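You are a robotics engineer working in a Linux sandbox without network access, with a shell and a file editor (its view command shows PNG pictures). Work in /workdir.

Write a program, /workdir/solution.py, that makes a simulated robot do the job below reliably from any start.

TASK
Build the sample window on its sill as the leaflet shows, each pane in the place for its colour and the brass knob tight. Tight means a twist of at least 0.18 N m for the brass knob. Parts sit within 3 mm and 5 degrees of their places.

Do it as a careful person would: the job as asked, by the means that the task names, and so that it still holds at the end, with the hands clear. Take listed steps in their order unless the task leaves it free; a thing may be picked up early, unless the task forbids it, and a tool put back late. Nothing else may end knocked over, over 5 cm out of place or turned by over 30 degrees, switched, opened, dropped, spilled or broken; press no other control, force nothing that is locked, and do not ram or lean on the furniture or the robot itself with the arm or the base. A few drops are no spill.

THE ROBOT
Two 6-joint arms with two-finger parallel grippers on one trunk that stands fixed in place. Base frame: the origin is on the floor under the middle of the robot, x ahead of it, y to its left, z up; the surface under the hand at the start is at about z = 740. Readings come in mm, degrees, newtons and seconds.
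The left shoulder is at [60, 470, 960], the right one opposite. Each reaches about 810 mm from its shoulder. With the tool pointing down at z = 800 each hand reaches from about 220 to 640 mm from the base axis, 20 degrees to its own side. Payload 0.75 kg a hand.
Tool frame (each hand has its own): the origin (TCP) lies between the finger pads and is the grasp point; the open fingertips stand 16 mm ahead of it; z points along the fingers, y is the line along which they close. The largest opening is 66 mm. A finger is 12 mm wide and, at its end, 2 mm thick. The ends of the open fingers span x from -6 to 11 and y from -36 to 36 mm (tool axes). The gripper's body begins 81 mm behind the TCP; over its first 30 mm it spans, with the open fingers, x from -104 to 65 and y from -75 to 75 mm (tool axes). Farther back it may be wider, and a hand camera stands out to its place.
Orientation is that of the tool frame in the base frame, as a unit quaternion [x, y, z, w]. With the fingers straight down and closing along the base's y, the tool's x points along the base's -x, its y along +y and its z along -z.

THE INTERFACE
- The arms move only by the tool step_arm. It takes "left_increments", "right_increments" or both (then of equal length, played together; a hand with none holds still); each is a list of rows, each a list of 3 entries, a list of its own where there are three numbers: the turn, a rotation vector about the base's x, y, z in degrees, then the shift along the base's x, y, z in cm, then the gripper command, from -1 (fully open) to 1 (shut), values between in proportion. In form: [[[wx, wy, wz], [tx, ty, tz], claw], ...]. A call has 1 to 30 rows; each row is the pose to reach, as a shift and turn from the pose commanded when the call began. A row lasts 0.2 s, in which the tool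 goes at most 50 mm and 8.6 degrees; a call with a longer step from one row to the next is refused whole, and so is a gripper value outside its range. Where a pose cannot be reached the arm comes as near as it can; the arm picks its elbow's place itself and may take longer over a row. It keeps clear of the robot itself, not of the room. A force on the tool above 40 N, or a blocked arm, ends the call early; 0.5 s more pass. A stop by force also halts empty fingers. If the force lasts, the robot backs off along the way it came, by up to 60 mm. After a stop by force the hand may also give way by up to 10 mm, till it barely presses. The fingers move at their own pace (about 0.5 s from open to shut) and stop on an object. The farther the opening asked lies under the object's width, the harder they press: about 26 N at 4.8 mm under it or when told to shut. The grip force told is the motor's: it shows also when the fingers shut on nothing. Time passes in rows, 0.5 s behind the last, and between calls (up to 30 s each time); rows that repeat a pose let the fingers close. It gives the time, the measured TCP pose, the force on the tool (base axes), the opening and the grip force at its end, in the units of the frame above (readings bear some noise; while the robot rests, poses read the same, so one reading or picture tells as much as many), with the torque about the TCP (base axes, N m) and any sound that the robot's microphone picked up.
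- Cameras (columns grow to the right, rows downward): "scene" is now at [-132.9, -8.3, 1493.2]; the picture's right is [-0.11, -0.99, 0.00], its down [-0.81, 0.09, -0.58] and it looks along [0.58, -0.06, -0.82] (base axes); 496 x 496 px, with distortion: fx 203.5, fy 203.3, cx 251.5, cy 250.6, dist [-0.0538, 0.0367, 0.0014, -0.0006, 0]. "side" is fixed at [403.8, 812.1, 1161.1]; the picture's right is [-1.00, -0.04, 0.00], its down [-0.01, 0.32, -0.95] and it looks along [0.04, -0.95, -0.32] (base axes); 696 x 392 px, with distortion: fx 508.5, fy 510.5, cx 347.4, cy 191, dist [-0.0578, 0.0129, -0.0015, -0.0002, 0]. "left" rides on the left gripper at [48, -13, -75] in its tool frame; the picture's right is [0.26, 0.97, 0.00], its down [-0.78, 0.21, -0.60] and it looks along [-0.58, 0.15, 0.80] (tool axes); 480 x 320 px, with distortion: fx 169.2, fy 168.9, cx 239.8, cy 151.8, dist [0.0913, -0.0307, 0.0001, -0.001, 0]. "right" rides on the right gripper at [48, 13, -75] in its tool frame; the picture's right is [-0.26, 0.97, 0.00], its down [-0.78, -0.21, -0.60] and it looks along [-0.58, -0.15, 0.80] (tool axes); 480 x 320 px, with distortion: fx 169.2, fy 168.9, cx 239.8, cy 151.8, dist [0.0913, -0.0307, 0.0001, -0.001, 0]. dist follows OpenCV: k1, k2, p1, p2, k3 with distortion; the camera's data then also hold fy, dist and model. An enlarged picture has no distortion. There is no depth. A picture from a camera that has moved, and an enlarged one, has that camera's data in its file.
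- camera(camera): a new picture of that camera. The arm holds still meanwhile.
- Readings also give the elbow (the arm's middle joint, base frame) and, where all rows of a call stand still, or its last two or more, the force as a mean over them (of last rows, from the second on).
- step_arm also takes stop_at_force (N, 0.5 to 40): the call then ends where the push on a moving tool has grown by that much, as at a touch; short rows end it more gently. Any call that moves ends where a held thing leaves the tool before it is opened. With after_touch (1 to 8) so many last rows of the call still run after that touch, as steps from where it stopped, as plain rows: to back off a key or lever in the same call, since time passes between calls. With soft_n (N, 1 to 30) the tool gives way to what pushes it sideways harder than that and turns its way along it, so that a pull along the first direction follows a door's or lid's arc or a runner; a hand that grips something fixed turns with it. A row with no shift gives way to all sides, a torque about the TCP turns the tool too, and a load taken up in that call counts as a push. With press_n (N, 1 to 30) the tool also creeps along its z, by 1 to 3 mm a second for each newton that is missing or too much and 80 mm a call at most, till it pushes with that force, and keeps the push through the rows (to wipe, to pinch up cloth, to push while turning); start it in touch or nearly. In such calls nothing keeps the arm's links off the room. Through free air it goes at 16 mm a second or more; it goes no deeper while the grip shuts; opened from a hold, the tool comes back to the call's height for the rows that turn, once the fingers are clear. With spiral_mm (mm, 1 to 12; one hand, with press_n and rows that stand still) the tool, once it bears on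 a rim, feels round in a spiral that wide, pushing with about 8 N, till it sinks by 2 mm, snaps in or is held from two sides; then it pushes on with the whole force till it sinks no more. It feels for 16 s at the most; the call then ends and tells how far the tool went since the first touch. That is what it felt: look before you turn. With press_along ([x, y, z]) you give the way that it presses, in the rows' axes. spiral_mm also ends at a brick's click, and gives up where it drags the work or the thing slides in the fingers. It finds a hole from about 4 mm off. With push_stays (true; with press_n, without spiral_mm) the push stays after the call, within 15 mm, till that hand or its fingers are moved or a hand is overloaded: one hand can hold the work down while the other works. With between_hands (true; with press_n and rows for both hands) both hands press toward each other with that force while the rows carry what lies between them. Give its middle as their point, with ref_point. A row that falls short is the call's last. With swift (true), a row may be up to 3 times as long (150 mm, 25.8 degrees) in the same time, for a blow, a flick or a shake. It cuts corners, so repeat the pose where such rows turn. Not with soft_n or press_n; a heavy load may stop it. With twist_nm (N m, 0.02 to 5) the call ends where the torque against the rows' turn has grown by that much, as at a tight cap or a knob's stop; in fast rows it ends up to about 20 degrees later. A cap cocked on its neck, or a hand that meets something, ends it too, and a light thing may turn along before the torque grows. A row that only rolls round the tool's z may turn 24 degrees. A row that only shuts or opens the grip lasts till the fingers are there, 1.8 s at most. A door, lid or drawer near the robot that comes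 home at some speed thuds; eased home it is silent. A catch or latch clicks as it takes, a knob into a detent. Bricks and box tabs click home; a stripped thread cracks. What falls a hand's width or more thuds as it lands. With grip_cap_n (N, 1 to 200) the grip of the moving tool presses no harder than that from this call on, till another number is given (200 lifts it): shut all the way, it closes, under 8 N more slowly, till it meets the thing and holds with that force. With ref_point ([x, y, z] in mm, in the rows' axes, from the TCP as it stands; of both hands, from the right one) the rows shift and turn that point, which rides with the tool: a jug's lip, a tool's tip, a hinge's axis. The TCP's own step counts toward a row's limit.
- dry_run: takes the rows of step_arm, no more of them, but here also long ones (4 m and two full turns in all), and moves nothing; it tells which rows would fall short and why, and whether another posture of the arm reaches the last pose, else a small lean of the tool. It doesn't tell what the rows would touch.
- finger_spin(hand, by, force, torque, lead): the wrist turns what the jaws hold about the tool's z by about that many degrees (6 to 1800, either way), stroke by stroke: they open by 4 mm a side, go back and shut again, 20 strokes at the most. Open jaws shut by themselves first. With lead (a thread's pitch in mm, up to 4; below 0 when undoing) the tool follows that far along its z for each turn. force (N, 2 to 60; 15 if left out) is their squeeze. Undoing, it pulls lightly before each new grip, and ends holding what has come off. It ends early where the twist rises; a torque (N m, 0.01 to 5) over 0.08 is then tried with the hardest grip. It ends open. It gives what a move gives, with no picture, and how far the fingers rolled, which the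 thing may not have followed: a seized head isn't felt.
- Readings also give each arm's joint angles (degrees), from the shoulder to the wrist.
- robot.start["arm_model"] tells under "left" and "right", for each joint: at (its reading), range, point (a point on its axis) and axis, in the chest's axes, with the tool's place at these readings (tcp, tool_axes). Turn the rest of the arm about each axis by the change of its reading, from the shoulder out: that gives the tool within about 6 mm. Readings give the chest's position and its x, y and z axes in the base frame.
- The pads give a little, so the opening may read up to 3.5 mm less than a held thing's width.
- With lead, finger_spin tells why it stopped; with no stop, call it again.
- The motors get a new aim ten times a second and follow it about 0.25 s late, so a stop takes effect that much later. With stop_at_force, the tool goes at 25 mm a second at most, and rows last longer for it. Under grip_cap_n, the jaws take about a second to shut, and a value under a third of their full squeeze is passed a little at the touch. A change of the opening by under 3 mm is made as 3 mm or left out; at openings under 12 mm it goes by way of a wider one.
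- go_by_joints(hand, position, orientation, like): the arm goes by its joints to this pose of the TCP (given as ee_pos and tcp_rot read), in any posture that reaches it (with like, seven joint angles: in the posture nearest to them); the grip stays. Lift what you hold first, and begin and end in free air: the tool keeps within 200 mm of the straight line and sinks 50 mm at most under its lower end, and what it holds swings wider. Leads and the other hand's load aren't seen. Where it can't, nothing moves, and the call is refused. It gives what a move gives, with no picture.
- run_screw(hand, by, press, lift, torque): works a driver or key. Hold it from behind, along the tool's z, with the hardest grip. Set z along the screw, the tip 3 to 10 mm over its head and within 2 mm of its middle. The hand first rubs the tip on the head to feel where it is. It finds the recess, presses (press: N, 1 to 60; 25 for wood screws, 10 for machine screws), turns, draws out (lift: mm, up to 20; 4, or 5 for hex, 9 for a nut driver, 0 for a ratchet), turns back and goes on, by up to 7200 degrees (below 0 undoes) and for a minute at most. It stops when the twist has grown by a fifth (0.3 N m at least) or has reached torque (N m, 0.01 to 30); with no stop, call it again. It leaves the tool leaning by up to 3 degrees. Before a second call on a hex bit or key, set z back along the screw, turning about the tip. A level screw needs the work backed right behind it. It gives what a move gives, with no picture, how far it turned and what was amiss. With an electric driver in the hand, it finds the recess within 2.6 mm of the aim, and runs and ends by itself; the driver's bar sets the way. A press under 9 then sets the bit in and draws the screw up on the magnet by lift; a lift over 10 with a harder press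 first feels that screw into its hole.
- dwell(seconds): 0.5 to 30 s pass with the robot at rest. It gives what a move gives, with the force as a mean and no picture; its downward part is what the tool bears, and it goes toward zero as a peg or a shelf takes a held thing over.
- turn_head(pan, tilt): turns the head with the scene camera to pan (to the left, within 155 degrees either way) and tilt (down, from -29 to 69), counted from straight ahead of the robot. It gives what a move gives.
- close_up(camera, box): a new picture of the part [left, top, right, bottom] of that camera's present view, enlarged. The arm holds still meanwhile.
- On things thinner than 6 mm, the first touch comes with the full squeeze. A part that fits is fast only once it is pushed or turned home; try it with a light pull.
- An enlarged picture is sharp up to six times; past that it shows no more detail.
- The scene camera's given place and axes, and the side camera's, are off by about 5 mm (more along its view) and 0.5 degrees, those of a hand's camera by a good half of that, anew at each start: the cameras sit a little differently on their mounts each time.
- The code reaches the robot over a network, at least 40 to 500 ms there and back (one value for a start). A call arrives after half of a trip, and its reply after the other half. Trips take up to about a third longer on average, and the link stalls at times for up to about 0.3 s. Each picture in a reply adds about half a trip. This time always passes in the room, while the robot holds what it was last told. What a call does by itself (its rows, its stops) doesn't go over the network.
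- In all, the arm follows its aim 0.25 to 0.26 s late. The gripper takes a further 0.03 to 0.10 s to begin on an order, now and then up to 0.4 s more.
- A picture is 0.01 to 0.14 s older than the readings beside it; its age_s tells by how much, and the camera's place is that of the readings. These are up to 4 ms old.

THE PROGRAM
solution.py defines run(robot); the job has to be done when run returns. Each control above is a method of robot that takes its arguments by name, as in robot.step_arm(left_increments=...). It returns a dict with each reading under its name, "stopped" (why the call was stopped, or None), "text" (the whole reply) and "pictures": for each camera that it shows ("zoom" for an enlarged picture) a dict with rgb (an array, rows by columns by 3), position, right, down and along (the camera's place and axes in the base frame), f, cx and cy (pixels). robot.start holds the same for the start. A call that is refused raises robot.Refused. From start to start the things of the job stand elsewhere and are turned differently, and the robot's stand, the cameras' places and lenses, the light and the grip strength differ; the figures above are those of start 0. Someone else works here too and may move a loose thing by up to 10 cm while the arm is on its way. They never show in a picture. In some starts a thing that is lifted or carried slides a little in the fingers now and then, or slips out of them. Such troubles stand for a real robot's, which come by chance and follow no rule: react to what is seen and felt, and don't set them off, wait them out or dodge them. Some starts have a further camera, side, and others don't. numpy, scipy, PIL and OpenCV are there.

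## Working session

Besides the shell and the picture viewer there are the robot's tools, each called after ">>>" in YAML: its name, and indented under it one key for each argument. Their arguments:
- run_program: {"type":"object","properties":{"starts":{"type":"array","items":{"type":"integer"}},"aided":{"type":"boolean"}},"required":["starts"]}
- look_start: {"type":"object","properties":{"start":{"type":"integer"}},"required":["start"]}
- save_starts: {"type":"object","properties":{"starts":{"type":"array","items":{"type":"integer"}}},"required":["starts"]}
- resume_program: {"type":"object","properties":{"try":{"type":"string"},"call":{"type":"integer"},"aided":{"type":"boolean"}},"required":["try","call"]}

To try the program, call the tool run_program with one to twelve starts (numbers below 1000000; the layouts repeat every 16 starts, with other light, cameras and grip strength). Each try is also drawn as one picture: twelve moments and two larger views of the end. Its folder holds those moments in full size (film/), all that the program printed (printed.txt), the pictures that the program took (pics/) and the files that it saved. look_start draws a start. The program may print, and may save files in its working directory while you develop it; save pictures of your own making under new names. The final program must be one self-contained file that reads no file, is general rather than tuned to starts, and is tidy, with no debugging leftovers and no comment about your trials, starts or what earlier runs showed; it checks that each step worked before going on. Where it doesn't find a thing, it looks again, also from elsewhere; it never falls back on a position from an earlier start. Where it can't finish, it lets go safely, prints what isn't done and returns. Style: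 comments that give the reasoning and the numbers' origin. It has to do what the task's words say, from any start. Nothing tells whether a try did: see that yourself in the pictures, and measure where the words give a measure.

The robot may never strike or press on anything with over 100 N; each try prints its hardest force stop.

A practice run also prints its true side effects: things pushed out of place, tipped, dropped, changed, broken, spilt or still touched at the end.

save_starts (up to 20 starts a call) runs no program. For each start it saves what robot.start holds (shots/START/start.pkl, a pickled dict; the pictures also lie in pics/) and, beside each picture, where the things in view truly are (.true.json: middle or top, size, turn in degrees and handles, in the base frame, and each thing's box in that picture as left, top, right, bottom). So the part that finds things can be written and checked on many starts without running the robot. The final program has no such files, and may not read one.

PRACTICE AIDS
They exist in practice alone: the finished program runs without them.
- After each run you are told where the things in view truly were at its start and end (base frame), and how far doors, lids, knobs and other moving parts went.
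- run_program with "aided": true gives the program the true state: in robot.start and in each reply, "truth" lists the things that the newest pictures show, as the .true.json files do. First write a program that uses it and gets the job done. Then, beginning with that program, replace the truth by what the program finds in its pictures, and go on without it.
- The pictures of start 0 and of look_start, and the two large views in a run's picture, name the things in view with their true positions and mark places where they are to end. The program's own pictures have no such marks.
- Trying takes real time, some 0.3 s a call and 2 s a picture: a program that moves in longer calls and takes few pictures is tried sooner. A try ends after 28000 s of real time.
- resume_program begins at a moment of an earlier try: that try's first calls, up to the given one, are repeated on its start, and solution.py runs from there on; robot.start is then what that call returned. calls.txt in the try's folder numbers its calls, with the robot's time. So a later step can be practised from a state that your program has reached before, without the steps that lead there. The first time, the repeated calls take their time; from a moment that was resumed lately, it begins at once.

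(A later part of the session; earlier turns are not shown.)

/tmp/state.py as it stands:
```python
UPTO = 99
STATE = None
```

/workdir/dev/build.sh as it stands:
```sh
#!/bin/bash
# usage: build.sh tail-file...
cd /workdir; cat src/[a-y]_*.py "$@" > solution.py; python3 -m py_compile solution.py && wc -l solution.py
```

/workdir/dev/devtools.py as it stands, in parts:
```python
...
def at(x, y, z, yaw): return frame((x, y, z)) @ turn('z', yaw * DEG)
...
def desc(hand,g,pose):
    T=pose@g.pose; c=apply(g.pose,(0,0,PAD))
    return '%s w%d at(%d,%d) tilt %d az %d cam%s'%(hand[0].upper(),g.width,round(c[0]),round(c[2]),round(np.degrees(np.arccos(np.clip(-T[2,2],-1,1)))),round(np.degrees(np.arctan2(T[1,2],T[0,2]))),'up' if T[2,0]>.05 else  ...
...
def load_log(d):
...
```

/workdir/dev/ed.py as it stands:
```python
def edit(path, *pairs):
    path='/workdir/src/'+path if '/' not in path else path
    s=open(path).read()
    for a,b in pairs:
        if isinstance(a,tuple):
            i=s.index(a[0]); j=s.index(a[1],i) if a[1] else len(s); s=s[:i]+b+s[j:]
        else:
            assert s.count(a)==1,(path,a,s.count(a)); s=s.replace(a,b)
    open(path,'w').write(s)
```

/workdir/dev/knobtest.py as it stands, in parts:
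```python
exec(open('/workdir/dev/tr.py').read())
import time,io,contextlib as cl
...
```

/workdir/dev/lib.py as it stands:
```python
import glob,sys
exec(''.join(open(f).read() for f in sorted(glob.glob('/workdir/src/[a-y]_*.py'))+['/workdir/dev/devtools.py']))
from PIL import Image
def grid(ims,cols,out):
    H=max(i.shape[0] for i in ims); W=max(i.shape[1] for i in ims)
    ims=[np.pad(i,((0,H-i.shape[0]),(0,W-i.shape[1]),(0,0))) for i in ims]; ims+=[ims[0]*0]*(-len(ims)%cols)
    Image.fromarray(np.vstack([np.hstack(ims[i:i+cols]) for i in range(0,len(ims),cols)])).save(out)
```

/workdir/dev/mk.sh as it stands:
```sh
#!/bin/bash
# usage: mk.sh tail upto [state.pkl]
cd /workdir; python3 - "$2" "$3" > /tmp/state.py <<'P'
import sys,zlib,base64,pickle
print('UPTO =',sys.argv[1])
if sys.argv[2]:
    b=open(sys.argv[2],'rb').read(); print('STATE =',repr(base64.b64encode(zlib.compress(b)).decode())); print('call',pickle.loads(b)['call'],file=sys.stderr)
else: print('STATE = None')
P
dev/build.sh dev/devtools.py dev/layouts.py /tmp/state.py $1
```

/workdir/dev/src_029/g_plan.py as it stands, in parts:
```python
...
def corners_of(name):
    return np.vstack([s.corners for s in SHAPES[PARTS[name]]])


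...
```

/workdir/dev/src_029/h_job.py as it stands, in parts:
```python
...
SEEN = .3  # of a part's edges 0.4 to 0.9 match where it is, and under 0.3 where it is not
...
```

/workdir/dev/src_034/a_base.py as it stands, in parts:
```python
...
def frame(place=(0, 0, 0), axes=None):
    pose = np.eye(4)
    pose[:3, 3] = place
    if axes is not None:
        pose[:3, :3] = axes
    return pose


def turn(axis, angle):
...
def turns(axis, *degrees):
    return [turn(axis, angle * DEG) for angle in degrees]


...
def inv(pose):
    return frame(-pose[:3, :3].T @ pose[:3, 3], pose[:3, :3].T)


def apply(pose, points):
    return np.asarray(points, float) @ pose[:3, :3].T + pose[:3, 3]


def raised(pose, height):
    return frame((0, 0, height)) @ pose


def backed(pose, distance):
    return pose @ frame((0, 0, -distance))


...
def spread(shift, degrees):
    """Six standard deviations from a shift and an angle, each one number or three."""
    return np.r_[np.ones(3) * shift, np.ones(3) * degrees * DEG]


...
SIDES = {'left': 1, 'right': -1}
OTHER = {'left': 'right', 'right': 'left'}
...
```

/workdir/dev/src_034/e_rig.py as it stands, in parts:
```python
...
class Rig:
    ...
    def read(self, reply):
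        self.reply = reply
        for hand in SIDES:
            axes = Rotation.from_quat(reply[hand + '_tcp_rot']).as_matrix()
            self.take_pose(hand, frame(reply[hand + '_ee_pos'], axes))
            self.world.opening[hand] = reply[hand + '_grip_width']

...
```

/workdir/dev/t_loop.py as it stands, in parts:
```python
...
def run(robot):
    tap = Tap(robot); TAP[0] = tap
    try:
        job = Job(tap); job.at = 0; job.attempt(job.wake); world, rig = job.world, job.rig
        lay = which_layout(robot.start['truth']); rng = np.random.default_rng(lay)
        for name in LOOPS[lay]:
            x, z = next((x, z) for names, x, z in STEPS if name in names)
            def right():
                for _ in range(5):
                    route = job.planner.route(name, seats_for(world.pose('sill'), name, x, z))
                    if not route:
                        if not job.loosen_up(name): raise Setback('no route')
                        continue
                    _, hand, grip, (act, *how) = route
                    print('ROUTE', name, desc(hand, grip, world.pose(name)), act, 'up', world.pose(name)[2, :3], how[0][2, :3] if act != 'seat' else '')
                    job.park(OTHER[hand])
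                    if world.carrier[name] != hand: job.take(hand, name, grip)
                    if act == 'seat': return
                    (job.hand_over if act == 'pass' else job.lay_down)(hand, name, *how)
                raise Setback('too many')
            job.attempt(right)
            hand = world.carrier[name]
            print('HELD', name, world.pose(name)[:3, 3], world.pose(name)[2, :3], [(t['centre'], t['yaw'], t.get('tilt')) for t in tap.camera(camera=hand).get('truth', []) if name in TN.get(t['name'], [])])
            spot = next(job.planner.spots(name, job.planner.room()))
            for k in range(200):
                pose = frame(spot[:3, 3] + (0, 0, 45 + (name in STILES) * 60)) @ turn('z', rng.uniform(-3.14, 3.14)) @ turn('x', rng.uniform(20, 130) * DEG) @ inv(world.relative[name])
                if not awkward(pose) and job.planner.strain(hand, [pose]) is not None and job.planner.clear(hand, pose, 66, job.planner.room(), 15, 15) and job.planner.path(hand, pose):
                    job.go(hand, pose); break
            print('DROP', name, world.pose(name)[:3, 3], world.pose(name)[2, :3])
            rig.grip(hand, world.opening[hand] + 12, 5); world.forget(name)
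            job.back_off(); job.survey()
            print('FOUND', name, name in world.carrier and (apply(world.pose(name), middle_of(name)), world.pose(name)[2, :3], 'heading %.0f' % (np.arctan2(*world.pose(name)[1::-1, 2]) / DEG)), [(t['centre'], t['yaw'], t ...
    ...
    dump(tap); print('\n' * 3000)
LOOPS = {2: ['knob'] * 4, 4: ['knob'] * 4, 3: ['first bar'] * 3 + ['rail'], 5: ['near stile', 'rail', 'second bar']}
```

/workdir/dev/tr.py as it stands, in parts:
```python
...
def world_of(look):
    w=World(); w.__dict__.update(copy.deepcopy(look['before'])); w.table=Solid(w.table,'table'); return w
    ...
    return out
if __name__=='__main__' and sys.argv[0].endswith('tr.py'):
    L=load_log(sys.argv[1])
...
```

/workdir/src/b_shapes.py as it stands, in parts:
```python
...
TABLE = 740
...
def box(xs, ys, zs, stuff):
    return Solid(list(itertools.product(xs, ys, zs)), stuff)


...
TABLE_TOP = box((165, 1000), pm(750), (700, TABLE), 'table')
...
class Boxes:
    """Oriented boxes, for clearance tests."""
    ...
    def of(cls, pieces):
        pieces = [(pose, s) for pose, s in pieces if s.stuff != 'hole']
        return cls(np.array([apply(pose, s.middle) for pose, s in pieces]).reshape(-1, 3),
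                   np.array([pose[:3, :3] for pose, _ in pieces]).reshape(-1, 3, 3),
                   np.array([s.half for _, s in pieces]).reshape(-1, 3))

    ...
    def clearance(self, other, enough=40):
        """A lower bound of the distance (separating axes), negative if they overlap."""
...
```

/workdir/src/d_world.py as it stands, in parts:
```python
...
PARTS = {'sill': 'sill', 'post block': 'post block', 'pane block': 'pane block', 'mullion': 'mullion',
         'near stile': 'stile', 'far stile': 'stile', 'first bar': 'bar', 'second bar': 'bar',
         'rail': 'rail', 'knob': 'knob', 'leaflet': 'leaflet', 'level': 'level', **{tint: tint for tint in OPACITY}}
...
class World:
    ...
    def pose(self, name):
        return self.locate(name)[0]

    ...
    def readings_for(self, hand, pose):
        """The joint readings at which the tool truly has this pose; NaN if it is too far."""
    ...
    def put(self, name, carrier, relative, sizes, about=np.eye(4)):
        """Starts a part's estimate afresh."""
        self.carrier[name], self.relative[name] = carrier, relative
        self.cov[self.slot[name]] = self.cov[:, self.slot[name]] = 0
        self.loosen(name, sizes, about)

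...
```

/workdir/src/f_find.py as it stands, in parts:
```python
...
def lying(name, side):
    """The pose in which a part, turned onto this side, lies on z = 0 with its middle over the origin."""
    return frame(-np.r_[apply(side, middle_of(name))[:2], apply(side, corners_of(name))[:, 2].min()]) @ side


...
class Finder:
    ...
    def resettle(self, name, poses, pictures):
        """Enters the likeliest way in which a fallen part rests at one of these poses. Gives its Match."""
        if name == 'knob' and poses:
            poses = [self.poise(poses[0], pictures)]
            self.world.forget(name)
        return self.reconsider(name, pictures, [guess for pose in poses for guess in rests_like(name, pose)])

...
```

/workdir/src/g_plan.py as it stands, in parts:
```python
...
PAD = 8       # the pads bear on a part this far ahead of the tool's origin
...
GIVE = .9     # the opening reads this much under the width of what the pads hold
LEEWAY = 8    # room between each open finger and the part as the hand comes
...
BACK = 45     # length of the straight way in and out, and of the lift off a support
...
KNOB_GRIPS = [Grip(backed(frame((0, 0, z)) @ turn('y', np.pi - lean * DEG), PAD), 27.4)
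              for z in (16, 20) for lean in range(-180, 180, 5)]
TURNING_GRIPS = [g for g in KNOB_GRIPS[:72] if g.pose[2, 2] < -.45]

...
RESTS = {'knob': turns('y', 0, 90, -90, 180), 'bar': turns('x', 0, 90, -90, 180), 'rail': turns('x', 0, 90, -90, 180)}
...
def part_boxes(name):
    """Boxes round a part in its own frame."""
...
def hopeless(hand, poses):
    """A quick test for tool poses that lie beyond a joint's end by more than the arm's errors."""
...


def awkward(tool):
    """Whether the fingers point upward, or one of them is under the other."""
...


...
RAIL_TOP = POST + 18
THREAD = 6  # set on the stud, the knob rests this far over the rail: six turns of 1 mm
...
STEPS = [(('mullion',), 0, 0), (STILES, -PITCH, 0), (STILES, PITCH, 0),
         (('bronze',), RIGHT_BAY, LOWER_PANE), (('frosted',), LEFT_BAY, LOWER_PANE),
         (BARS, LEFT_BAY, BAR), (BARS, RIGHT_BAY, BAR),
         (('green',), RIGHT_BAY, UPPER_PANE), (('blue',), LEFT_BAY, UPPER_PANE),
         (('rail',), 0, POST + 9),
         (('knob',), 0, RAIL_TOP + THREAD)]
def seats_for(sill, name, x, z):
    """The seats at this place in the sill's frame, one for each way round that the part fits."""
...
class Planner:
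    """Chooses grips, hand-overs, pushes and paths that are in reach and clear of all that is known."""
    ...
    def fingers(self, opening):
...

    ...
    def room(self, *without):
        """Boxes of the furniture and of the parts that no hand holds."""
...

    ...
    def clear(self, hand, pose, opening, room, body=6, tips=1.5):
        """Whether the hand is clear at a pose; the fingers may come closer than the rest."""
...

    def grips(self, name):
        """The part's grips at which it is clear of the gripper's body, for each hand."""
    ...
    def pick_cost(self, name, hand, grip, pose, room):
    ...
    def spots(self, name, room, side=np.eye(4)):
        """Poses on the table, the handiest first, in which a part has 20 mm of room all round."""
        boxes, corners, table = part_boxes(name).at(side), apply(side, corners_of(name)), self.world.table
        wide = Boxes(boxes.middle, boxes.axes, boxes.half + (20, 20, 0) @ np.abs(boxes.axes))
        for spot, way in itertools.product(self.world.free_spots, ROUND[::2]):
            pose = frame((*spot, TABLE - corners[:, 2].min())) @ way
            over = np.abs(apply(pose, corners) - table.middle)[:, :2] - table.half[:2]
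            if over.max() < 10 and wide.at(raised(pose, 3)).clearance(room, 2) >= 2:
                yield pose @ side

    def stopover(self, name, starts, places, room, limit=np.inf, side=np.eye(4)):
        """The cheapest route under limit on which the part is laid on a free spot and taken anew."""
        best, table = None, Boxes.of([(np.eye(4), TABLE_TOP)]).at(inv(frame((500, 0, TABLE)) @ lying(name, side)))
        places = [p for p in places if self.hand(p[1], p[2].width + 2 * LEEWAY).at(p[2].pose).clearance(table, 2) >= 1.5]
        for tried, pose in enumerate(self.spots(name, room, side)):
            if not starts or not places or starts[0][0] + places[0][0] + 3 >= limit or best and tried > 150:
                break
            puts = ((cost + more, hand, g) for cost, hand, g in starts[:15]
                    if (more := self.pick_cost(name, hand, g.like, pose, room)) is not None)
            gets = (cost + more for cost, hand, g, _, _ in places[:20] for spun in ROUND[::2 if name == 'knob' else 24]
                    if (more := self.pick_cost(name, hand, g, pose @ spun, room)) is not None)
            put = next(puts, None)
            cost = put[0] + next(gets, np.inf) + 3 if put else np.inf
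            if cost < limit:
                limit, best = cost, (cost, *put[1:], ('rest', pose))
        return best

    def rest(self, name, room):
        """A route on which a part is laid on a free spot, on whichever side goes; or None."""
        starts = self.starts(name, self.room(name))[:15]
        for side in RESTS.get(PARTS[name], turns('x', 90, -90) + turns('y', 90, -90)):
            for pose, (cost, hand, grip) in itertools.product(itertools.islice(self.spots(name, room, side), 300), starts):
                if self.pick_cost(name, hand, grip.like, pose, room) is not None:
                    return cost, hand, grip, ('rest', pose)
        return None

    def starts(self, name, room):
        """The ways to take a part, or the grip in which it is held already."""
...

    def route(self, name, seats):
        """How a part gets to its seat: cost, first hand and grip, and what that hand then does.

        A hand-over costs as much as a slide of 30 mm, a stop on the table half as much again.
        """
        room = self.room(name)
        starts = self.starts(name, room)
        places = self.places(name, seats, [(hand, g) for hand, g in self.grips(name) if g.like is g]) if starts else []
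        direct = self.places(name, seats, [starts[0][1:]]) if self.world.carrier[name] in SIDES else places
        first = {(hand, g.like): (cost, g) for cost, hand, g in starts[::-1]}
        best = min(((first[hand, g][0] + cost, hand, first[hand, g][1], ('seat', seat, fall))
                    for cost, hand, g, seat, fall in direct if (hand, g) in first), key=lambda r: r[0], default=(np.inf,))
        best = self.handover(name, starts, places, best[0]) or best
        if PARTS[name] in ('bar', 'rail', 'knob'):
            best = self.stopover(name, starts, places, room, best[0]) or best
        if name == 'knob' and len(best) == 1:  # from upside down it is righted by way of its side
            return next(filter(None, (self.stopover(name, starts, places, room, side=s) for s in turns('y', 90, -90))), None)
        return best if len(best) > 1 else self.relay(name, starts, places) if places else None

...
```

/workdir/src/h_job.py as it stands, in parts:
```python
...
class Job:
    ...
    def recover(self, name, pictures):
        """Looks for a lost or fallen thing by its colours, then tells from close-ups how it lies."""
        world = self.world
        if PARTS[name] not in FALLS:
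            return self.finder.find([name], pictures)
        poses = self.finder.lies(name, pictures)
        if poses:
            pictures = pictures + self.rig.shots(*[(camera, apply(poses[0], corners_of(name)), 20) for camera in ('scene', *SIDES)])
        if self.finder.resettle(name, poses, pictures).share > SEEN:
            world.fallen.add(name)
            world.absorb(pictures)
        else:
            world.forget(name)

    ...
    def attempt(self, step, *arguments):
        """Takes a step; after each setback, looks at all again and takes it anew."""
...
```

```bash
cd /workdir; for s in 66 68 67 69; do echo "=== $s"; grep -v "^  look\|^$" runs/035_start$s/printed.txt | sed -n '/ROUTE/,$p' | cut -c1-230 | head -70; done
```

```text
=== 66
ROUTE knob L w27 at(0,16) tilt 20 az -150 camdn seat up [-0.  0.  1.] 
   search knob 5.4 0.34
   search knob 5.5 0.34
   width 27.2 32.7 off [0.18 0.56 0.87 0.08 0.01 0.16]
   reconsider knob 2.7(130 0.60) 1.0(144 0.44) 2.1(135 0.52) -2.3(117 0.11) -1.7(110 0.18)
HELD knob [308.07 210.05 788.35] [0.   0.02 1.  ] [([309.0, 209.0, 800.0], -129.0, 1)]
DROP knob [378.4  102.87 779.46] [-0.01  0.43  0.9 ]
   search sill 6.5 0.34
   search pane block 4.1 0.32
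   search post block 3.6 0.28
   search rail 4.8 0.34
   search second bar 3.8 0.3
   search first bar 3.9 0.3
   reconsider knob 
   search knob 5.0 0.36
   poise 8311(2 0) 8172(155 90) 8140(63 9) 8000(90 45) 7967(179 90) 7943(337 25) 7936(201 25) 7880(210 90)
   reconsider knob 3.6(135 0.67)
FOUND knob (array([371.42, 103.93, 752.49]), array([0.01, 0.  , 1.  ]), 'heading -170') [([374.0, 104.0, 752.0], -90.0, 0)]
ROUTE knob L w27 at(0,16) tilt 19 az -148 camdn seat up [0.01 0.   1.  ] 
   poise 5395(-1 0) 5338(-161 1) 5121(241 -1) 5107(8 90) 5049(80 90) 4971(21 90) 4970(80 90) 4937(89 90)
   reconsider knob 2.5(119 0.64)
   search knob 5.6 0.34
   poise 5476(72 1) 5416(0 0) 5142(2 90) 5130(184 12) 5043(356 90) 5019(75 90) 4989(74 90) 4902(39 49)
   reconsider knob 1.5(118 0.50)
   search knob 5.6 0.34
   width 27.2 32.9 off [ 0.08  0.73 -1.53 -0.2   0.17  0.09]
   reconsider knob 2.2(140 0.51) 1.8(137 0.50) 2.1(136 0.50) -1.4(126 0.14) -1.6(73 0.12)
RIGHTED knob [373.23 103.15 784.81] [-0.06 -0.01  1.  ] [([375.0, 103.0, 796.0], -90.0, 0)]
ROUTE knob L w28 at(-1,16) tilt 20 az -145 camdn seat up [-0.06 -0.01  1.  ] 
HELD knob [373.23 103.15 784.81] [-0.06 -0.01  1.  ] [([374.0, 103.0, 797.0], -90.0, 0)]
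DROP knob [381.08 100.37 786.85] [-0.    0.41  0.91]
   search sill 6.2 0.35
   search pane block 3.7 0.32
   search post block 4.0 0.28
   search rail 4.8 0.34
   search second bar 3.7 0.3
   search first bar 3.8 0.3
   reconsider knob 
   search knob 4.6 0.38
   poise 8847(-8 180) 8510(47 180) 7973(281 174) 7669(-11 0) 7233(187 90) 7228(187 90) 7058(196 66) 6910(70 90)
   reconsider knob 3.1(227 0.56)
FOUND knob (array([369.69,  61.88, 750.15]), array([-0.01, -0.  , -1.  ]), 'heading -35') [([373.0, 62.0, 752.0], 53.0, 180)]
SETBACK no route
   search sill 6.2 0.35
   search pane block 3.5 0.32
   search post block 4.0 0.28
   search rail 4.8 0.34
   search second bar 3.8 0.3
   search first bar 3.8 0.3
   search knob 3.4 0.36
   poise 7929(-54 180) 7804(14 180) 7231(191 178) 6701(22 0) 6508(265 -1) 6294(-11 -0) 6279(183 90) 6099(201 90)
   reconsider knob 2.8(206 0.55)
SETBACK no route
   search sill 6.2 0.35
   search pane block 3.6 0.32
   search post block 3.6 0.28
   search rail 4.8 0.34
   search second bar 3.7 0.3
   search first bar 3.8 0.3
   search knob 3.3 0.36
   poise 7916(9 180) 7857(7 180) 7670(180 180) 7670(325 180) 7625(-4 178) 7618(108 181) 7528(269 180) 7490(315 181)
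   reconsider knob 2.3(191 0.52)
SETBACK no route
   search sill 6.2 0.35
   search pane block 3.5 0.32
   search post block 3.7 0.28
   search rail 4.8 0.34
   search second bar 3.7 0.3
   search first bar 3.9 0.3
   search knob 3.3 0.36
=== 68
ROUTE knob L w27 at(0,16) tilt 30 az -30 camup seat up [0. 0. 1.] 
   search knob 5.7 0.28
   search knob 5.8 0.27
   width 26.7 32.7 off [ 0.7   0.75  0.13 -0.13  0.11 -0.02]
   reconsider knob 1.0(56 0.50) 0.7(62 0.45) 0.8(60 0.47) -0.4(44 0.25) -0.7(45 0.22)
HELD knob [541.82  20.81 781.26] [-0.  0.  1.] [([537.0, 19.0, 793.0], 44.0, 0)]
DROP knob [ 259.62 -180.02  782.63] [0.   0.63 0.78]
   search sill 6.3 0.35
   search pane block 4.0 0.31
   search post block 4.3 0.26
   search rail 5.2 0.34
   search first bar 4.3 0.24
   search second bar 4.3 0.3
   reconsider knob 
   search knob 2.4 0.34
   poise 4498(19 180) 4428(280 179) 4268(152 179) 3538(-15 0) 3440(353 90) 3410(249 2) 3406(366 90) 3340(103 90)
   reconsider knob 1.7(142 0.50)
FOUND knob (array([ 224.87, -200.16,  750.29]), array([ 0.01, -0.01, -1.  ]), 'heading -94') [([220.0, -199.0, 752.0], -126.0, 180)]
SETBACK no route
   search sill 6.3 0.35
   search pane block 4.0 0.32
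   search post block 3.4 0.26
   search rail 5.2 0.34
   search first bar 4.6 0.24
   search second bar 4.2 0.3
   search knob 1.9 0.28
   poise 4087(-135 179) 4061(-9 180) 3938(85 181) 3918(293 181) 3906(19 180) 3374(0 90) 3350(-5 0) 3280(2 90)
   reconsider knob 1.7(121 0.50)
SETBACK no route
   search sill 6.3 0.35
   search pane block 3.9 0.32
   search post block 3.8 0.26
   search rail 5.1 0.34
   search first bar 4.4 0.24
   search second bar 4.2 0.3
   search knob 1.9 0.28
   poise 3940(-92 179) 3867(359 179) 3844(4 180) 3843(296 178) 3083(-2 90) 3083(-3 90) 3062(352 90) 3037(-3 0)
   reconsider knob 1.5(125 0.49)
SETBACK no route
   search sill 6.0 0.35
   search pane block 4.0 0.31
   search post block 3.9 0.27
   search rail 5.2 0.34
   search first bar 4.5 0.24
   search second bar 4.3 0.3
   search knob 2.0 0.28
   poise 4116(-55 179) 4012(-8 180) 3844(1 181) 3806(318 175) 3515(235 178) 3283(-14 0) 3221(-10 90) 3202(358 90)
   reconsider knob 1.2(114 0.47)
SETBACK no route
   search sill 5.9 0.35
   search pane block 4.1 0.32
   search post block 4.0 0.27
   search rail 5.1 0.34
   search first bar 4.5 0.23
   search second bar 4.1 0.3
   search knob 1.9 0.28
   poise 3990(-4 180) 3990(-81 178) 3736(227 184) 3257(138 182) 3244(-3 90) 3213(5 0) 3135(107 90) 3060(117 90)
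   reconsider knob 1.5(125 0.49)
SETBACK no route
   search sill 6.1 0.35
   search pane block 3.9 0.32
   search post block 3.7 0.26
   search rail 5.2 0.34
   search first bar 4.6 0.24
   search second bar 4.0 0.3
   search knob 2.1 0.28
   poise 3948(-15 180) 3911(-107 179) 3845(50 178) 3836(20 177) 3580(241 178) 3261(-4 90) 3239(17 0) 3152(-5 90)
   reconsider knob 1.5(123 0.49)
SETBACK no route
   search sill 6.0 0.35
=== 67
ROUTE first bar R w20 at(0,8) tilt 35 az -97 camup seat up [-0.  0.  1.] 
   search first bar 5.1 0.25
   search first bar 4.1 0.24
   width 19.1 33.0 off [ 0.04  0.67  0.33 -0.06  0.    0.14]
   reconsider first bar 3.7(150 0.86) 3.4(154 0.85) 3.6(151 0.87) 3.5(153 0.86) 0.3(154 0.30)
HELD first bar [ 295.79 -152.66  791.72] [0.05 0.   1.  ] [([298.0, -151.0, 793.0], -97.0, 0), ([365.0, -93.0, 748.0], -94.0, 0)]
DROP first bar [289.66  19.57 792.29] [-0.01  0.54  0.84]
   #67 step_arm None ['heard: thud']
   search sill 6.3 0.34
   search pane block 4.7 0.27
   search post block 3.7 0.25
   search rail 4.6 0.34
   search second bar 3.4 0.32
   search knob 5.0 0.29
   reconsider first bar 
   search first bar 4.6 0.31
   search first bar 4.6 0.31
   reconsider first bar 0.1(126 0.24) 0.0(132 0.23) -0.5(129 0.21) -1.0(130 0.20)
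   search first bar 4.6 0.3
   search first bar 4.6 0.31
   reconsider first bar -0.3(139 0.27) -0.6(129 0.17) -0.3(140 0.17) -0.4(154 0.17)
   search first bar 4.8 0.31
   search first bar 4.6 0.31
   reconsider first bar -1.1(219 0.21) -1.0(203 0.23) -0.2(216 0.29) -0.5(199 0.28)
   search first bar 4.6 0.31
   search first bar 4.6 0.31
   reconsider first bar -0.0(137 0.18) -1.3(146 0.12) -0.2(128 0.23) -0.0(130 0.24)
   search first bar 4.6 0.3
   search first bar 4.6 0.31
   reconsider first bar 0.1(140 0.26) -0.0(119 0.22) -0.9(125 0.21) -0.9(127 0.21)
   search first bar 4.6 0.31
   search first bar 4.6 0.31
   reconsider first bar -0.1(129 0.23) -0.8(124 0.18) -0.1(139 0.28) -0.0(156 0.21)
   search first bar 4.6 0.31
   search first bar 4.6 0.31
   reconsider first bar -0.5(142 0.20) -1.2(127 0.17) -0.1(133 0.25) -0.0(135 0.23)
   search first bar 4.6 0.31
   search first bar 4.6 0.31
   reconsider first bar -0.0(126 0.23) -0.0(132 0.23) -0.5(145 0.18) 0.0(131 0.24)
   search first bar 4.6 0.31
   search first bar 4.5 0.31
   reconsider first bar -0.3(129 0.22) -0.3(126 0.22) -0.2(136 0.23) -0.3(145 0.20)
   search first bar 4.6 0.31
   search first bar 4.5 0.31
   reconsider first bar -0.3(56 0.28) -0.6(60 0.22) -0.3(55 0.27) -0.5(59 0.24)
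   search first bar 4.6 0.3
   search first bar 3.9 0.33
   reconsider first bar -0.3(46 0.30) -0.5(46 0.29) -1.0(49 0.12) -1.1(52 0.10)
FOUND first bar False [([175.0, -72.0, 54.0], -86.0, 0), ([365.0, -93.0, 748.0], -94.0, 0)]
Traceback (most recent call last):
  File "solution.py", line 2543, in run
    job.attempt(right)
    ~~~~~~~~~~~^^^^^^^
  File "solution.py", line 2361, in attempt
    step(*arguments)
    ~~~~^^^^^^^^^^^^
  File "solution.py", line 2520, in right
    route = job.planner.route(name, seats_for(world.pose('sill'), name, x, z))
  File "solution.py", line 1662, in route
    starts = self.starts(name, room)
  File "solution.py", line 1651, in starts
    holder = self.world.carrier[name]
             ~~~~~~~~~~~~~~~~~~^^^^^^
KeyError: 'first bar'
=== 69
ROUTE near stile L w24 at(0,132) tilt 30 az 72 camup seat up [-0.  0.  1.] 
   width 22.9 32.9 off [ 1.05  0.19 -1.29  0.06  0.03 -0.17]
   reconsider near stile 5.7(206 0.89) 5.4(205 0.90) 5.5(208 0.89) -0.2(181 0.42) -0.3(170 0.42)
HELD near stile [499.96 222.07 809.52] [0.   0.01 1.  ] [([633.0, 177.0, 837.0], -108.0, 0), ([501.0, 220.0, 881.0], 72.0, 0)]
DROP near stile [319.34  20.15 868.84] [0.   0.42 0.91]
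   #69 step_arm None ['heard: thud, thud, thud']
   search sill 6.5 0.34
   search pane block 3.2 0.32
   search post block 4.1 0.29
   search rail 4.3 0.34
   search second bar 3.7 0.32
   search first bar 2.7 0.31
   search knob 5.3 0.3
   reconsider near stile -1.5(118 0.11)
   search near stile 4.4 0.02
   search near stile 1.7 0.2
   search near stile 3.1 0.27
   search near stile 3.7 0.28
   reconsider near stile -1.6(299 0.08) -1.3(203 0.11) -1.7(206 0.08) -1.6(302 0.08) -1.6(208 0.09) -1.3(191 0.11) -1.9(296 0.07) -1.7(288 0.09)
   search near stile 0.7 0.17
   search near stile 1.1 0.16
   search near stile 3.3 0.32
   search near stile 3.7 0.31
   reconsider near stile -1.6(309 0.08) -1.2(209 0.12) -1.3(208 0.12) -1.8(317 0.11) -1.4(205 0.15) -2.0(243 0.09) -2.3(348 0.07) -2.2(341 0.09)
   search near stile 1.8 0.33
   search near stile 1.9 0.33
   search near stile 3.5 0.32
   search near stile 3.4 0.32
   reconsider near stile -1.0(248 0.22) -1.0(305 0.18) -1.8(297 0.13) -1.7(280 0.14) -0.9(245 0.15) -1.7(351 0.11) -0.7(373 0.14) -1.4(250 0.12)
   search near stile 1.5 0.22
   search near stile 1.7 0.22
   search near stile 3.1 0.32
   search near stile 3.9 0.21
   reconsider near stile -1.0(209 0.15) -1.3(234 0.12) -1.8(338 0.09) -1.6(338 0.13) -1.7(152 0.06) -1.7(159 0.07) -2.1(166 0.07) -1.5(154 0.08)
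   search near stile 2.1 0.23
   search near stile 2.5 0.23
   search near stile 3.2 0.32
   search near stile 3.7 0.19
   reconsider near stile -1.7(252 0.09) -1.8(241 0.10) -1.2(310 0.20) -2.0(348 0.10) -1.0(183 0.17) -0.9(130 0.18) -1.2(142 0.17) -1.2(181 0.15) -1.7(199 0.04) -1.7(140 0.07) -1.0(137 0.09) -1.9(213 0.06) -1.0(135 0.19) -1.9(173 0
   search near stile 1.5 0.22
   search near stile 1.3 0.1
   search near stile 3.1 0.32
   search near stile 3.8 0.31
   reconsider near stile -1.3(243 0.12) -0.4(214 0.30) -2.0(367 0.07) -1.6(339 0.13) -1.0(265 0.12) -0.9(279 0.22) -0.9(200 0.28) -0.7(194 0.30)
   search near stile 2.5 0.25
   search near stile 3.2 0.3
   search near stile 3.2 0.33
   search near stile 3.3 0.34
   reconsider near stile -1.0(273 0.14) -1.8(307 0.11) -0.9(210 0.17) -1.0(196 0.14) -1.4(195 0.12) -1.6(304 0.12) -1.3(290 0.08) -1.5(202 0.10)
   search near stile 3.2 0.03
   search near stile 0.9 0.15
   search near stile 3.2 0.32
   search near stile 3.9 0.28
   reconsider near stile -1.3(140 0.07) -1.3(123 0.07) -1.3(124 0.07) -1.7(204 0.04) -0.3(154 0.32) -0.8(145 0.32) -0.6(217 0.23) -1.0(219 0.22)
FOUND near stile (array([ 563.85, -695.35,  781.07]), array([-0.85, -0.11, -0.52]), 'heading -146') [([633.0, 177.0, 837.0], -108.0, 0), ([-23.0, -397.0, 13.0], 97.0, 90)]
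ROUTE near stile R w24 at(0,60) tilt 13 az 66 camup pass up [-0.85 -0.11 -0.52] [-0.59 -0.21  0.78]
   reconsider near stile -0.7(262 0.21) -0.4(219 0.23) -0.7(258 0.23) -1.4(610 0.14) -1.0(311 0.17)
   search near stile 5.1 0.0
SETBACK the near stile is not where it was
   search sill 6.4 0.34
   search pane block 3.1 0.32
   search post block 4.0 0.28
   search rail 4.2 0.34
   search second bar 3.7 0.32
   search first bar 2.7 0.32
   search knob 5.5 0.3
   reconsider near stile 
   search near stile 4.3 0.02
   search near stile 0.8 0.16
   search near stile 0.3 0.29
```

```bash
cd /workdir; python3 - <<'P'
exec(open('dev/ed.py').read())
edit('g_plan.py',("""              for z in (16, 20) for lean in range(-180, 180, 5)]
TURNING_GRIPS = [g for g in KNOB_GRIPS[:72] if g.pose[2, 2] < -.45]""","""              for z in (16, 20, 10) for lean in range(-180, 180, 5) if (abs(lean) > 100) == (z == 10)]
TURNING_GRIPS = [g for g in KNOB_GRIPS if g.pose[2, 2] < -.45 and apply(g.pose, (0, 0, PAD))[2] < 18]"""))
edit('h_job.py',("self.finder.resettle(name, poses, pictures).share > SEEN:","self.finder.resettle(name, poses, pictures).share > SEEN + .1:"))
P
cat > dev/righttest.py <<'P'
exec(open('/workdir/dev/tr.py').read())
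import time
def walk(w,name):
    pl=Planner(w); x,z=next((x,z) for names,x,z in STEPS if name in names)
    for _ in range(4):
        t=time.time()
        for pl.dare in (0,2,4):
            r=pl.route(name,seats_for(w.pose('sill'),name,x,z))
            if r: break
        if not r: print('  no route %.0fs'%(time.time()-t), len(pl.starts(name,pl.room(name)))); return
        _,hand,grip,(act,*how)=r
        print('  ',desc(hand,grip,w.pose(name)),act,'dare',pl.dare,(how[0][:3,3],how[0][2,:3]) if act!='seat' else '','%.0fs'%(time.time()-t))
        if act=='seat': return
        if act=='rest': w.put(name,None,how[0],spread(1,1))
        else: w.put(name,OTHER[hand],inv(how[1].pose),spread(1,1)); w.opening[OTHER[hand]]=how[1].width-GIVE; w.joints[OTHER[hand]]=w.readings_for(OTHER[hand],how[0]@how[1].pose)
if __name__=='__main__':
  for s in (66,68):
    L=load_log('/workdir/runs/035_start%d'%s); w=world_of(L['looks'][-1]); print(s,w.pose('knob')[:3,2:].T); walk(w,'knob')
P
python3 dev/righttest.py
```

```text
66 [[  0.    -0.    -1.  ]
 [369.35  61.68 763.22]]
  no route 35s 191
68 [[   0.01   -0.03   -1.  ]
 [ 225.02 -201.05  763.6 ]]
  no route 39s 28
```

```bash
cd /workdir; python3 - <<'P'
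exec(open('dev/ed.py').read())
edit('g_plan.py',(("    def stopover(self, name","        for tried, pose in enumerate"),'''    def above_table(self, name, side, ways):
        """Of ways (cost, hand, grip, ...) to hold a part, those that the table allows if it lies on this side."""
        table = Boxes.of([(inv(frame((500, 0, TABLE)) @ lying(name, side)), TABLE_TOP)])
        return [w for w in ways if self.hand(w[1], w[2].width + 2 * LEEWAY).at(w[2].like.pose).clearance(table, 2) >= 1.5]

    def stopover(self, name, starts, places, room, limit=np.inf, side=np.eye(4)):
        """The cheapest route under limit on which the part is laid on a free spot and taken anew."""
        best, starts, places = None, self.above_table(name, side, starts), self.above_table(name, side, places)
'''),
("""        starts = self.starts(name, self.room(name))[:15]
        for side in RESTS.get(PARTS[name], turns('x', 90, -90) + turns('y', 90, -90)):
            for pose, (cost, hand, grip) in itertools.product(itertools.islice(self.spots(name, room, side), 300), starts):
""","""        starts = self.starts(name, self.room(name))
        for side in RESTS.get(PARTS[name], turns('x', 90, -90) + turns('y', 90, -90)):
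            ways = self.above_table(name, side, starts)[:15]
            for pose, (cost, hand, grip) in itertools.product(itertools.islice(self.spots(name, room, side), 300 * bool(ways)), ways):
"""))
P
python3 dev/righttest.py
```

```text
66 [[  0.    -0.    -1.  ]
 [369.35  61.68 763.22]]
  no route 31s 191
68 [[   0.01   -0.03   -1.  ]
 [ 225.02 -201.05  763.6 ]]
  no route 37s 28
```

```bash
cd /workdir; cat > /tmp/d.py <<'P'
exec(open('/workdir/dev/tr.py').read())
L=load_log('/workdir/runs/035_start66'); w=world_of(L['looks'][-1]); pl=Planner(w); name='knob'
room=pl.room(name); starts=pl.starts(name,room); seats=seats_for(w.pose('sill'),name,0,RAIL_TOP+THREAD)
places=pl.places(name,seats,[(h,g) for h,g in pl.grips(name) if g.like is g])
def lean(g): return round(np.degrees(np.arctan2(g.like.pose[0,2],-g.like.pose[2,2]))), round(apply(g.pose,(0,0,PAD))[2])
print('starts',sorted({(h,*lean(g)) for _,h,g in starts}))
print('places',sorted({(p[1],*lean(p[2])) for p in places}))
for side in turns('y',0,90,-90,180):
    print('allowed',sorted({lean(g) for _,h,g in pl.above_table(name,side,[(0,'left',g) for g in KNOB_GRIPS])}))
P
python3 /tmp/d.py
```

```text
starts [('left', -180, 10), ('left', -175, 10), ('left', -170, 10), ('left', -165, 10), ('left', -160, 10), ('left', -155, 10), ('left', -150, 10), ('left', -145, 10), ('left', -140, 10), ('left', 150, 10), ('left', 155, 10), ('left', 160, 10), ('left', 165, 10), ('left', 170, 10), ('left', 175, 10), ('right', -165, 10), ('right', -160, 10), ('right', -155, 10), ('right', -150, 10), ('right', -145, 10), ('right', -140, 10), ('right', 155, 10), ('right', 160, 10), ('right', 165, 10), ('right', 170, 10)]
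places [('left', -95, 16), ('left', -95, 20), ('left', -90, 16), ('left', -90, 20), ('left', -85, 16), ('left', -85, 20), ('left', -80, 16), ('left', -80, 20), ('left', -75, 16), ('left', -75, 20), ('left', -70, 16), ('left', -70, 20), ('left', -65, 16), ('left', -65, 20), ('left', -60, 16), ('left', -60, 20), ('left', -55, 16), ('left', -55, 20), ('left', -50, 16), ('left', -50, 20), ('left', -45, 16), ('left', -45, 20), ('left', -40, 16), ('left', -40, 20), ('left', -35, 16), ('left', -35, 20), ('left', -30, 16), ('left', -30, 20), ('left', -25, 16), ('left', -25, 20), ('left', -20, 16), ('left', -20, 20), ('left', -15, 16), ('left', -15, 20), ('left', 15, 16), ('left', 15, 20), ('left', 20, 16), ('left', 20, 20), ('left', 25, 16), ('left', 25, 20), ('left', 30, 16), ('left', 30, 20), ('left', 35, 16), ('left', 35, 20), ('left', 40, 16), ('left', 40, 20), ('left', 45, 16), ('left', 45, 20), ('left', 50, 16), ('left', 50, 20), ('left', 55, 16), ('left', 55, 20), ('left', 60, 16), ('left', 60, 20), ('left', 65, 16), ('left', 65, 20), ('left', 70, 16), ('left', 70, 20), ('left', 75, 16), ('left', 75, 20), ('left', 80, 16), ('left', 80, 20), ('left', 85, 16), ('left', 85, 20), ('left', 90, 16), ('left', 90, 20), ('left', 95, 16), ('left', 95, 20), ('right', -95, 16), ('right', -95, 20), ('right', -90, 16), ('right', -90, 20), ('right', -85, 16), ('right', -85, 20), ('right', -80, 16), ('right', -80, 20), ('right', -75, 16), ('right', -75, 20), ('right', -70, 16), ('right', -70, 20), ('right', -65, 16), ('right', -65, 20), ('right', -60, 16), ('right', -60, 20), ('right', -55, 16), ('right', -55, 20), ('right', -50, 16), ('right', -50, 20), ('right', -45, 16), ('right', -45, 20), ('right', -40, 16), ('right', -40, 20), ('right', -35, 16), ('right', -35, 20), ('right', -30,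 16), ('right', -30, 20), ('right', -25, 16), ('right', 30, 16), ('right', 30, 20), ('right', 35, 16), ('right', 35, 20), ('right', 40, 16), ('right', 40, 20), ('right', 45, 16), ('right', 45, 20), ('right', 50, 16), ('right', 50, 20), ('right', 55, 16), ('right', 55, 20), ('right', 60, 16), ('right', 60, 20), ('right', 65, 16), ('right', 65, 20), ('right', 70, 16), ('right', 70, 20), ('right', 75, 16), ('right', 75, 20), ('right', 80, 16), ('right', 80, 20), ('right', 85, 16), ('right', 85, 20), ('right', 90, 16), ('right', 90, 20), ('right', 95, 16), ('right', 95, 20)]
allowed [(-45, 16), (-45, 20), (-40, 16), (-40, 20), (-35, 16), (-35, 20), (-30, 16), (-30, 20), (-25, 16), (-25, 20), (-20, 16), (-20, 20), (-15, 16), (-15, 20), (-10, 16), (-10, 20), (-5, 16), (-5, 20), (0, 16), (0, 20), (5, 16), (5, 20), (10, 16), (10, 20), (15, 16), (15, 20), (20, 16), (20, 20), (25, 16), (25, 20), (30, 16), (30, 20), (35, 16), (35, 20), (40, 16), (40, 20), (45, 16), (45, 20), (50, 16), (50, 20), (55, 16), (55, 20)]
allowed [(45, 16), (45, 20), (50, 16), (50, 20), (55, 16), (55, 20), (60, 16), (60, 20), (65, 16), (65, 20), (70, 16), (70, 20), (75, 16), (75, 20), (80, 16), (80, 20), (85, 16), (85, 20), (90, 16), (90, 20), (95, 16), (95, 20), (100, 16), (100, 20), (105, 10), (110, 10), (115, 10), (120, 10), (125, 10), (130, 10), (135, 10), (140, 10), (145, 10)]
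allowed [(-135, 10), (-130, 10), (-125, 10), (-120, 10), (-115, 10), (-110, 10), (-105, 10), (-100, 16), (-100, 20), (-95, 16), (-95, 20), (-90, 16), (-90, 20), (-85, 16), (-85, 20), (-80, 16), (-80, 20), (-75, 16), (-75, 20), (-70, 16), (-70, 20), (-65, 16), (-65, 20), (-60, 16), (-60, 20), (-55, 16), (-55, 20), (-50, 16), (-50, 20), (-45, 16), (-45, 20), (-40, 16), (-40, 20), (-35, 16), (-35, 20)]
allowed [(-180, 10), (-175, 10), (-170, 10), (-165, 10), (-160, 10), (-155, 10), (-150, 10), (-145, 10), (-140, 10), (-135, 10), (-130, 10), (-125, 10), (140, 10), (145, 10), (150, 10), (155, 10), (160, 10), (165, 10), (170, 10), (175, 10)]
```

```bash
cd /workdir; python3 - <<'P'
exec(open('dev/ed.py').read())
edit('g_plan.py',(("        if name == 'knob' and len(best) == 1:","        return best if len(best) > 1 else self.relay"),'''        if name == 'knob' and len(best) == 1:
            return self.righting(starts, places, room)
'''),
("    def rest(self, name, room):",'''    def righting(self, starts, places, room):
        """A route that lays an upturned knob on its side, or else first moves it to where that goes; or None.

        Let go within 28 degrees of lying on its side, it settles there.
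        """
        tipping = [(0, hand, g, None, None) for hand in SIDES for g in KNOB_GRIPS if .6 < g.pose[2, 2] < .85]
        tries = [(places, side) for side in turns('y', 90, -90, 102, -102)] + [(tipping, turn('y', np.pi))]
        return next(filter(None, (self.stopover('knob', starts, ways, room, side=side) for ways, side in tries)), None)

    def rest(self, name, room):'''))
P
sed -i "s/if act=='rest': w.put(name,None,how\[0\],spread(1,1))/if act=='rest':\n            p=how[0]\n            if name=='knob' and .05<abs(p[2,2])<.4: p=frame(foot_of(name,p))@lying(name,turn('z',np.arctan2(p[1,2],p[0,2]))@turn('y',np.pi\/2))\n            w.put(name,None,p,spread(1,1))/" dev/righttest.py; python3 dev/righttest.py
```

```text
66 [[  0.    -0.    -1.  ]
 [369.35  61.68 763.22]]
   L w27 at(0,10) tilt 0 az -14 cam rest dare 0 (array([380. , 100. , 763.2]), array([-0.,  0., -1.])) 12s
   L w27 at(0,10) tilt 0 az 0 cam rest dare 0 (array([380. , 140. , 763.2]), array([-0.,  0., -1.])) 14s
   L w27 at(0,10) tilt 40 az -75 camup rest dare 0 (array([320.  , 260.  , 754.03]), array([-1.,  0.,  0.])) 13s
   L w27 at(0,16) tilt 40 az -60 camup seat dare 0  10s
68 [[   0.01   -0.03   -1.  ]
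 [ 225.02 -201.05  763.6 ]]
   R w27 at(0,10) tilt 15 az -172 camup rest dare 0 (array([ 260. , -220. ,  763.2]), array([-0.,  0., -1.])) 15s
   R w27 at(0,10) tilt 0 az 90 cam rest dare 0 (array([ 260. , -220. ,  763.2]), array([-0.,  0., -1.])) 17s
   R w27 at(0,10) tilt 0 az 90 cam rest dare 0 (array([ 260. , -220. ,  763.2]), array([-0.,  0., -1.])) 16s
   R w27 at(0,10) tilt 0 az 90 cam rest dare 0 (array([ 260. , -220. ,  763.2]), array([-0.,  0., -1.])) 16s
```

```bash
cd /workdir; cat > /tmp/d.py <<'P'
exec(open('/workdir/dev/tr.py').read())
L=load_log('/workdir/runs/035_start68'); w=world_of(L['looks'][-1]); pl=Planner(w); name='knob'
w.put(name,None,frame((260,-220,763.2))@turn('y',np.pi),spread(1,1))
room=pl.room(name); starts=pl.starts(name,room)
def lean(g): return round(np.degrees(np.arctan2(g.like.pose[0,2],-g.like.pose[2,2]))), round(apply(g.pose,(0,0,PAD))[2])
print('starts',sorted({(h,*lean(g)) for _,h,g in starts}))
for side in turns('y',102,-102):
    ways=pl.above_table(name,side,starts); print([(h,lean(g)) for _,h,g in ways])
    for h,g in {(h,g.like) for _,h,g in ways}:
        ok=[p for p in pl.spots(name,room,side) if pl.pick_cost(name,h,g,p,room) is not None]; print(h,lean(g),len(ok))
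P
python3 /tmp/d.py
```

```text
starts [('right', -180, 10), ('right', -175, 10), ('right', -170, 10), ('right', -165, 10), ('right', -160, 10), ('right', -155, 10), ('right', -150, 10), ('right', -145, 10), ('right', -140, 10), ('right', -135, 10), ('right', 140, 10), ('right', 145, 10), ('right', 150, 10), ('right', 155, 10), ('right', 160, 10), ('right', 165, 10), ('right', 170, 10), ('right', 175, 10)]
[('right', (155, 10)), ('right', (155, 10)), ('right', (155, 10)), ('right', (150, 10)), ('right', (150, 10)), ('right', (150, 10)), ('right', (145, 10)), ('right', (145, 10)), ('right', (145, 10)), ('right', (145, 10)), ('right', (150, 10)), ('right', (140, 10)), ('right', (155, 10))]
right (140, 10) 0
right (145, 10) 0
right (150, 10) 0
right (155, 10) 0
[('right', (-145, 10)), ('right', (-140, 10)), ('right', (-145, 10)), ('right', (-140, 10)), ('right', (-135, 10))]
right (-140, 10) 0
right (-135, 10) 0
right (-145, 10) 0
```

```bash
cd /workdir; cat >> /tmp/d.py <<'P'
for side in turns('y',102,-102):
  for h,g in {(h,g.like) for _,h,g in pl.above_table(name,side,starts)}:
    why=collections.Counter()
    for p in pl.spots(name,room,side):
        tool=p@g.pose; ways=[tool, backed(tool, BACK / 2), backed(tool, BACK), raised(tool, BACK / 2), raised(tool, BACK)]
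        why['awk' if awkward(tool) else 'hopeless' if hopeless(h,ways) else 'fing' if pl.fingers(g.width+16).at(tool).clearance(room,2)<1.5 else 'body' if not all(pl.clear(h,q,g.width+16,room) for q in ways) else 'strain']+=1
    print(h,lean(g),np.degrees(np.arccos(-tool[2,2])),tool[2,0],why)
print(len(w.free_spots))
P
python3 /tmp/d.py | tail -9
```

```text
[('right', (155, 10)), ('right', (155, 10)), ('right', (155, 10)), ('right', (150, 10)), ('right', (150, 10)), ('right', (150, 10)), ('right', (145, 10)), ('right', (145, 10)), ('right', (145, 10)), ('right', (145, 10)), ('right', (150, 10)), ('right', (140, 10)), ('right', (155, 10))]
right (140, 10) 0
right (145, 10) 0
right (150, 10) 0
right (155, 10) 0
[('right', (-145, 10)), ('right', (-140, 10)), ('right', (-145, 10)), ('right', (-140, 10)), ('right', (-135, 10))]
right (-145, 10) 0
right (-140, 10) 0
right (-135, 10) 0Traceback (most recent call last):
  File "/tmp/d.py", line 17, in <module>
    print(h,lean(g),np.degrees(np.arccos(-tool[2,2])),tool[2,0],why)
                                          ^^^^
NameError: name 'tool' is not defined. Did you mean: 'bool'?
```

```bash
cd /workdir; python3 - <<'P'
exec(open('dev/ed.py').read())
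edit('g_plan.py',("""        boxes, corners, table = part_boxes(name).at(side), apply(side, corners_of(name)), self.world.table
        wide = Boxes(boxes.middle, boxes.axes, boxes.half + (20, 20, 0) @ np.abs(boxes.axes))
""","""        corners, table = apply(side, corners_of(name)), self.world.table
        wide = Boxes.of([(np.eye(4), box(*zip(corners.min(0) - (20, 20, 0), corners.max(0) + (20, 20, 0)), 'white'))])
"""))
P
python3 dev/righttest.py
```

```text
66 [[  0.    -0.    -1.  ]
 [369.35  61.68 763.22]]
   L w27 at(0,10) tilt 30 az 2 camup rest dare 0 (array([350.  , 180.  , 757.97]), array([-0.98,  0.  , -0.21])) 11s
   L w27 at(0,16) tilt 35 az -150 camup seat dare 0  9s
68 [[   0.01   -0.03   -1.  ]
 [ 225.02 -201.05  763.6 ]]
   R w27 at(0,10) tilt 35 az -176 camup rest dare 0 (array([ 260.  , -180.  ,  757.97]), array([-0.98,  0.  , -0.21])) 13s
   R w27 at(0,16) tilt 40 az 90 camup seat dare 0  11s
```

```bash
cd /workdir; python3 - <<'P'
s=open('dev/t_loop.py').read()
s=s.replace("spot = next(job.planner.spots(name, job.planner.room()))","spot = max(itertools.islice(job.planner.spots(name, job.planner.room()), 400), key=lambda p: min(p[0, 3] - world.table.corners[:, 0].min(), 130) + rng.uniform(0, 5))")
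s=s.replace("            job.attempt(right)\n            hand = world.carrier[name]\n            print('RIGHTED'","            if name not in world.carrier: continue\n            job.attempt(right)\n            hand = world.carrier[name]\n            print('RIGHTED'")
s=s.replace("            x, z = next((x, z)","            if name not in world.carrier: continue\n            x, z = next((x, z)")
s=s.replace("LOOPS = {2: ['knob'] * 4, 4: ['knob'] * 4, 3: ['first bar'] * 3 + ['rail'], 5: ['near stile', 'rail', 'second bar']}","LOOPS = {2: ['knob'] * 3, 4: ['knob'] * 3, 3: ['second bar'] * 2 + ['rail'], 5: ['rail', 'second bar']}")
open('dev/t_loop.py','w').write(s)
P
dev/mk.sh dev/t_loop.py 99
```

```text
2565 solution.py
```

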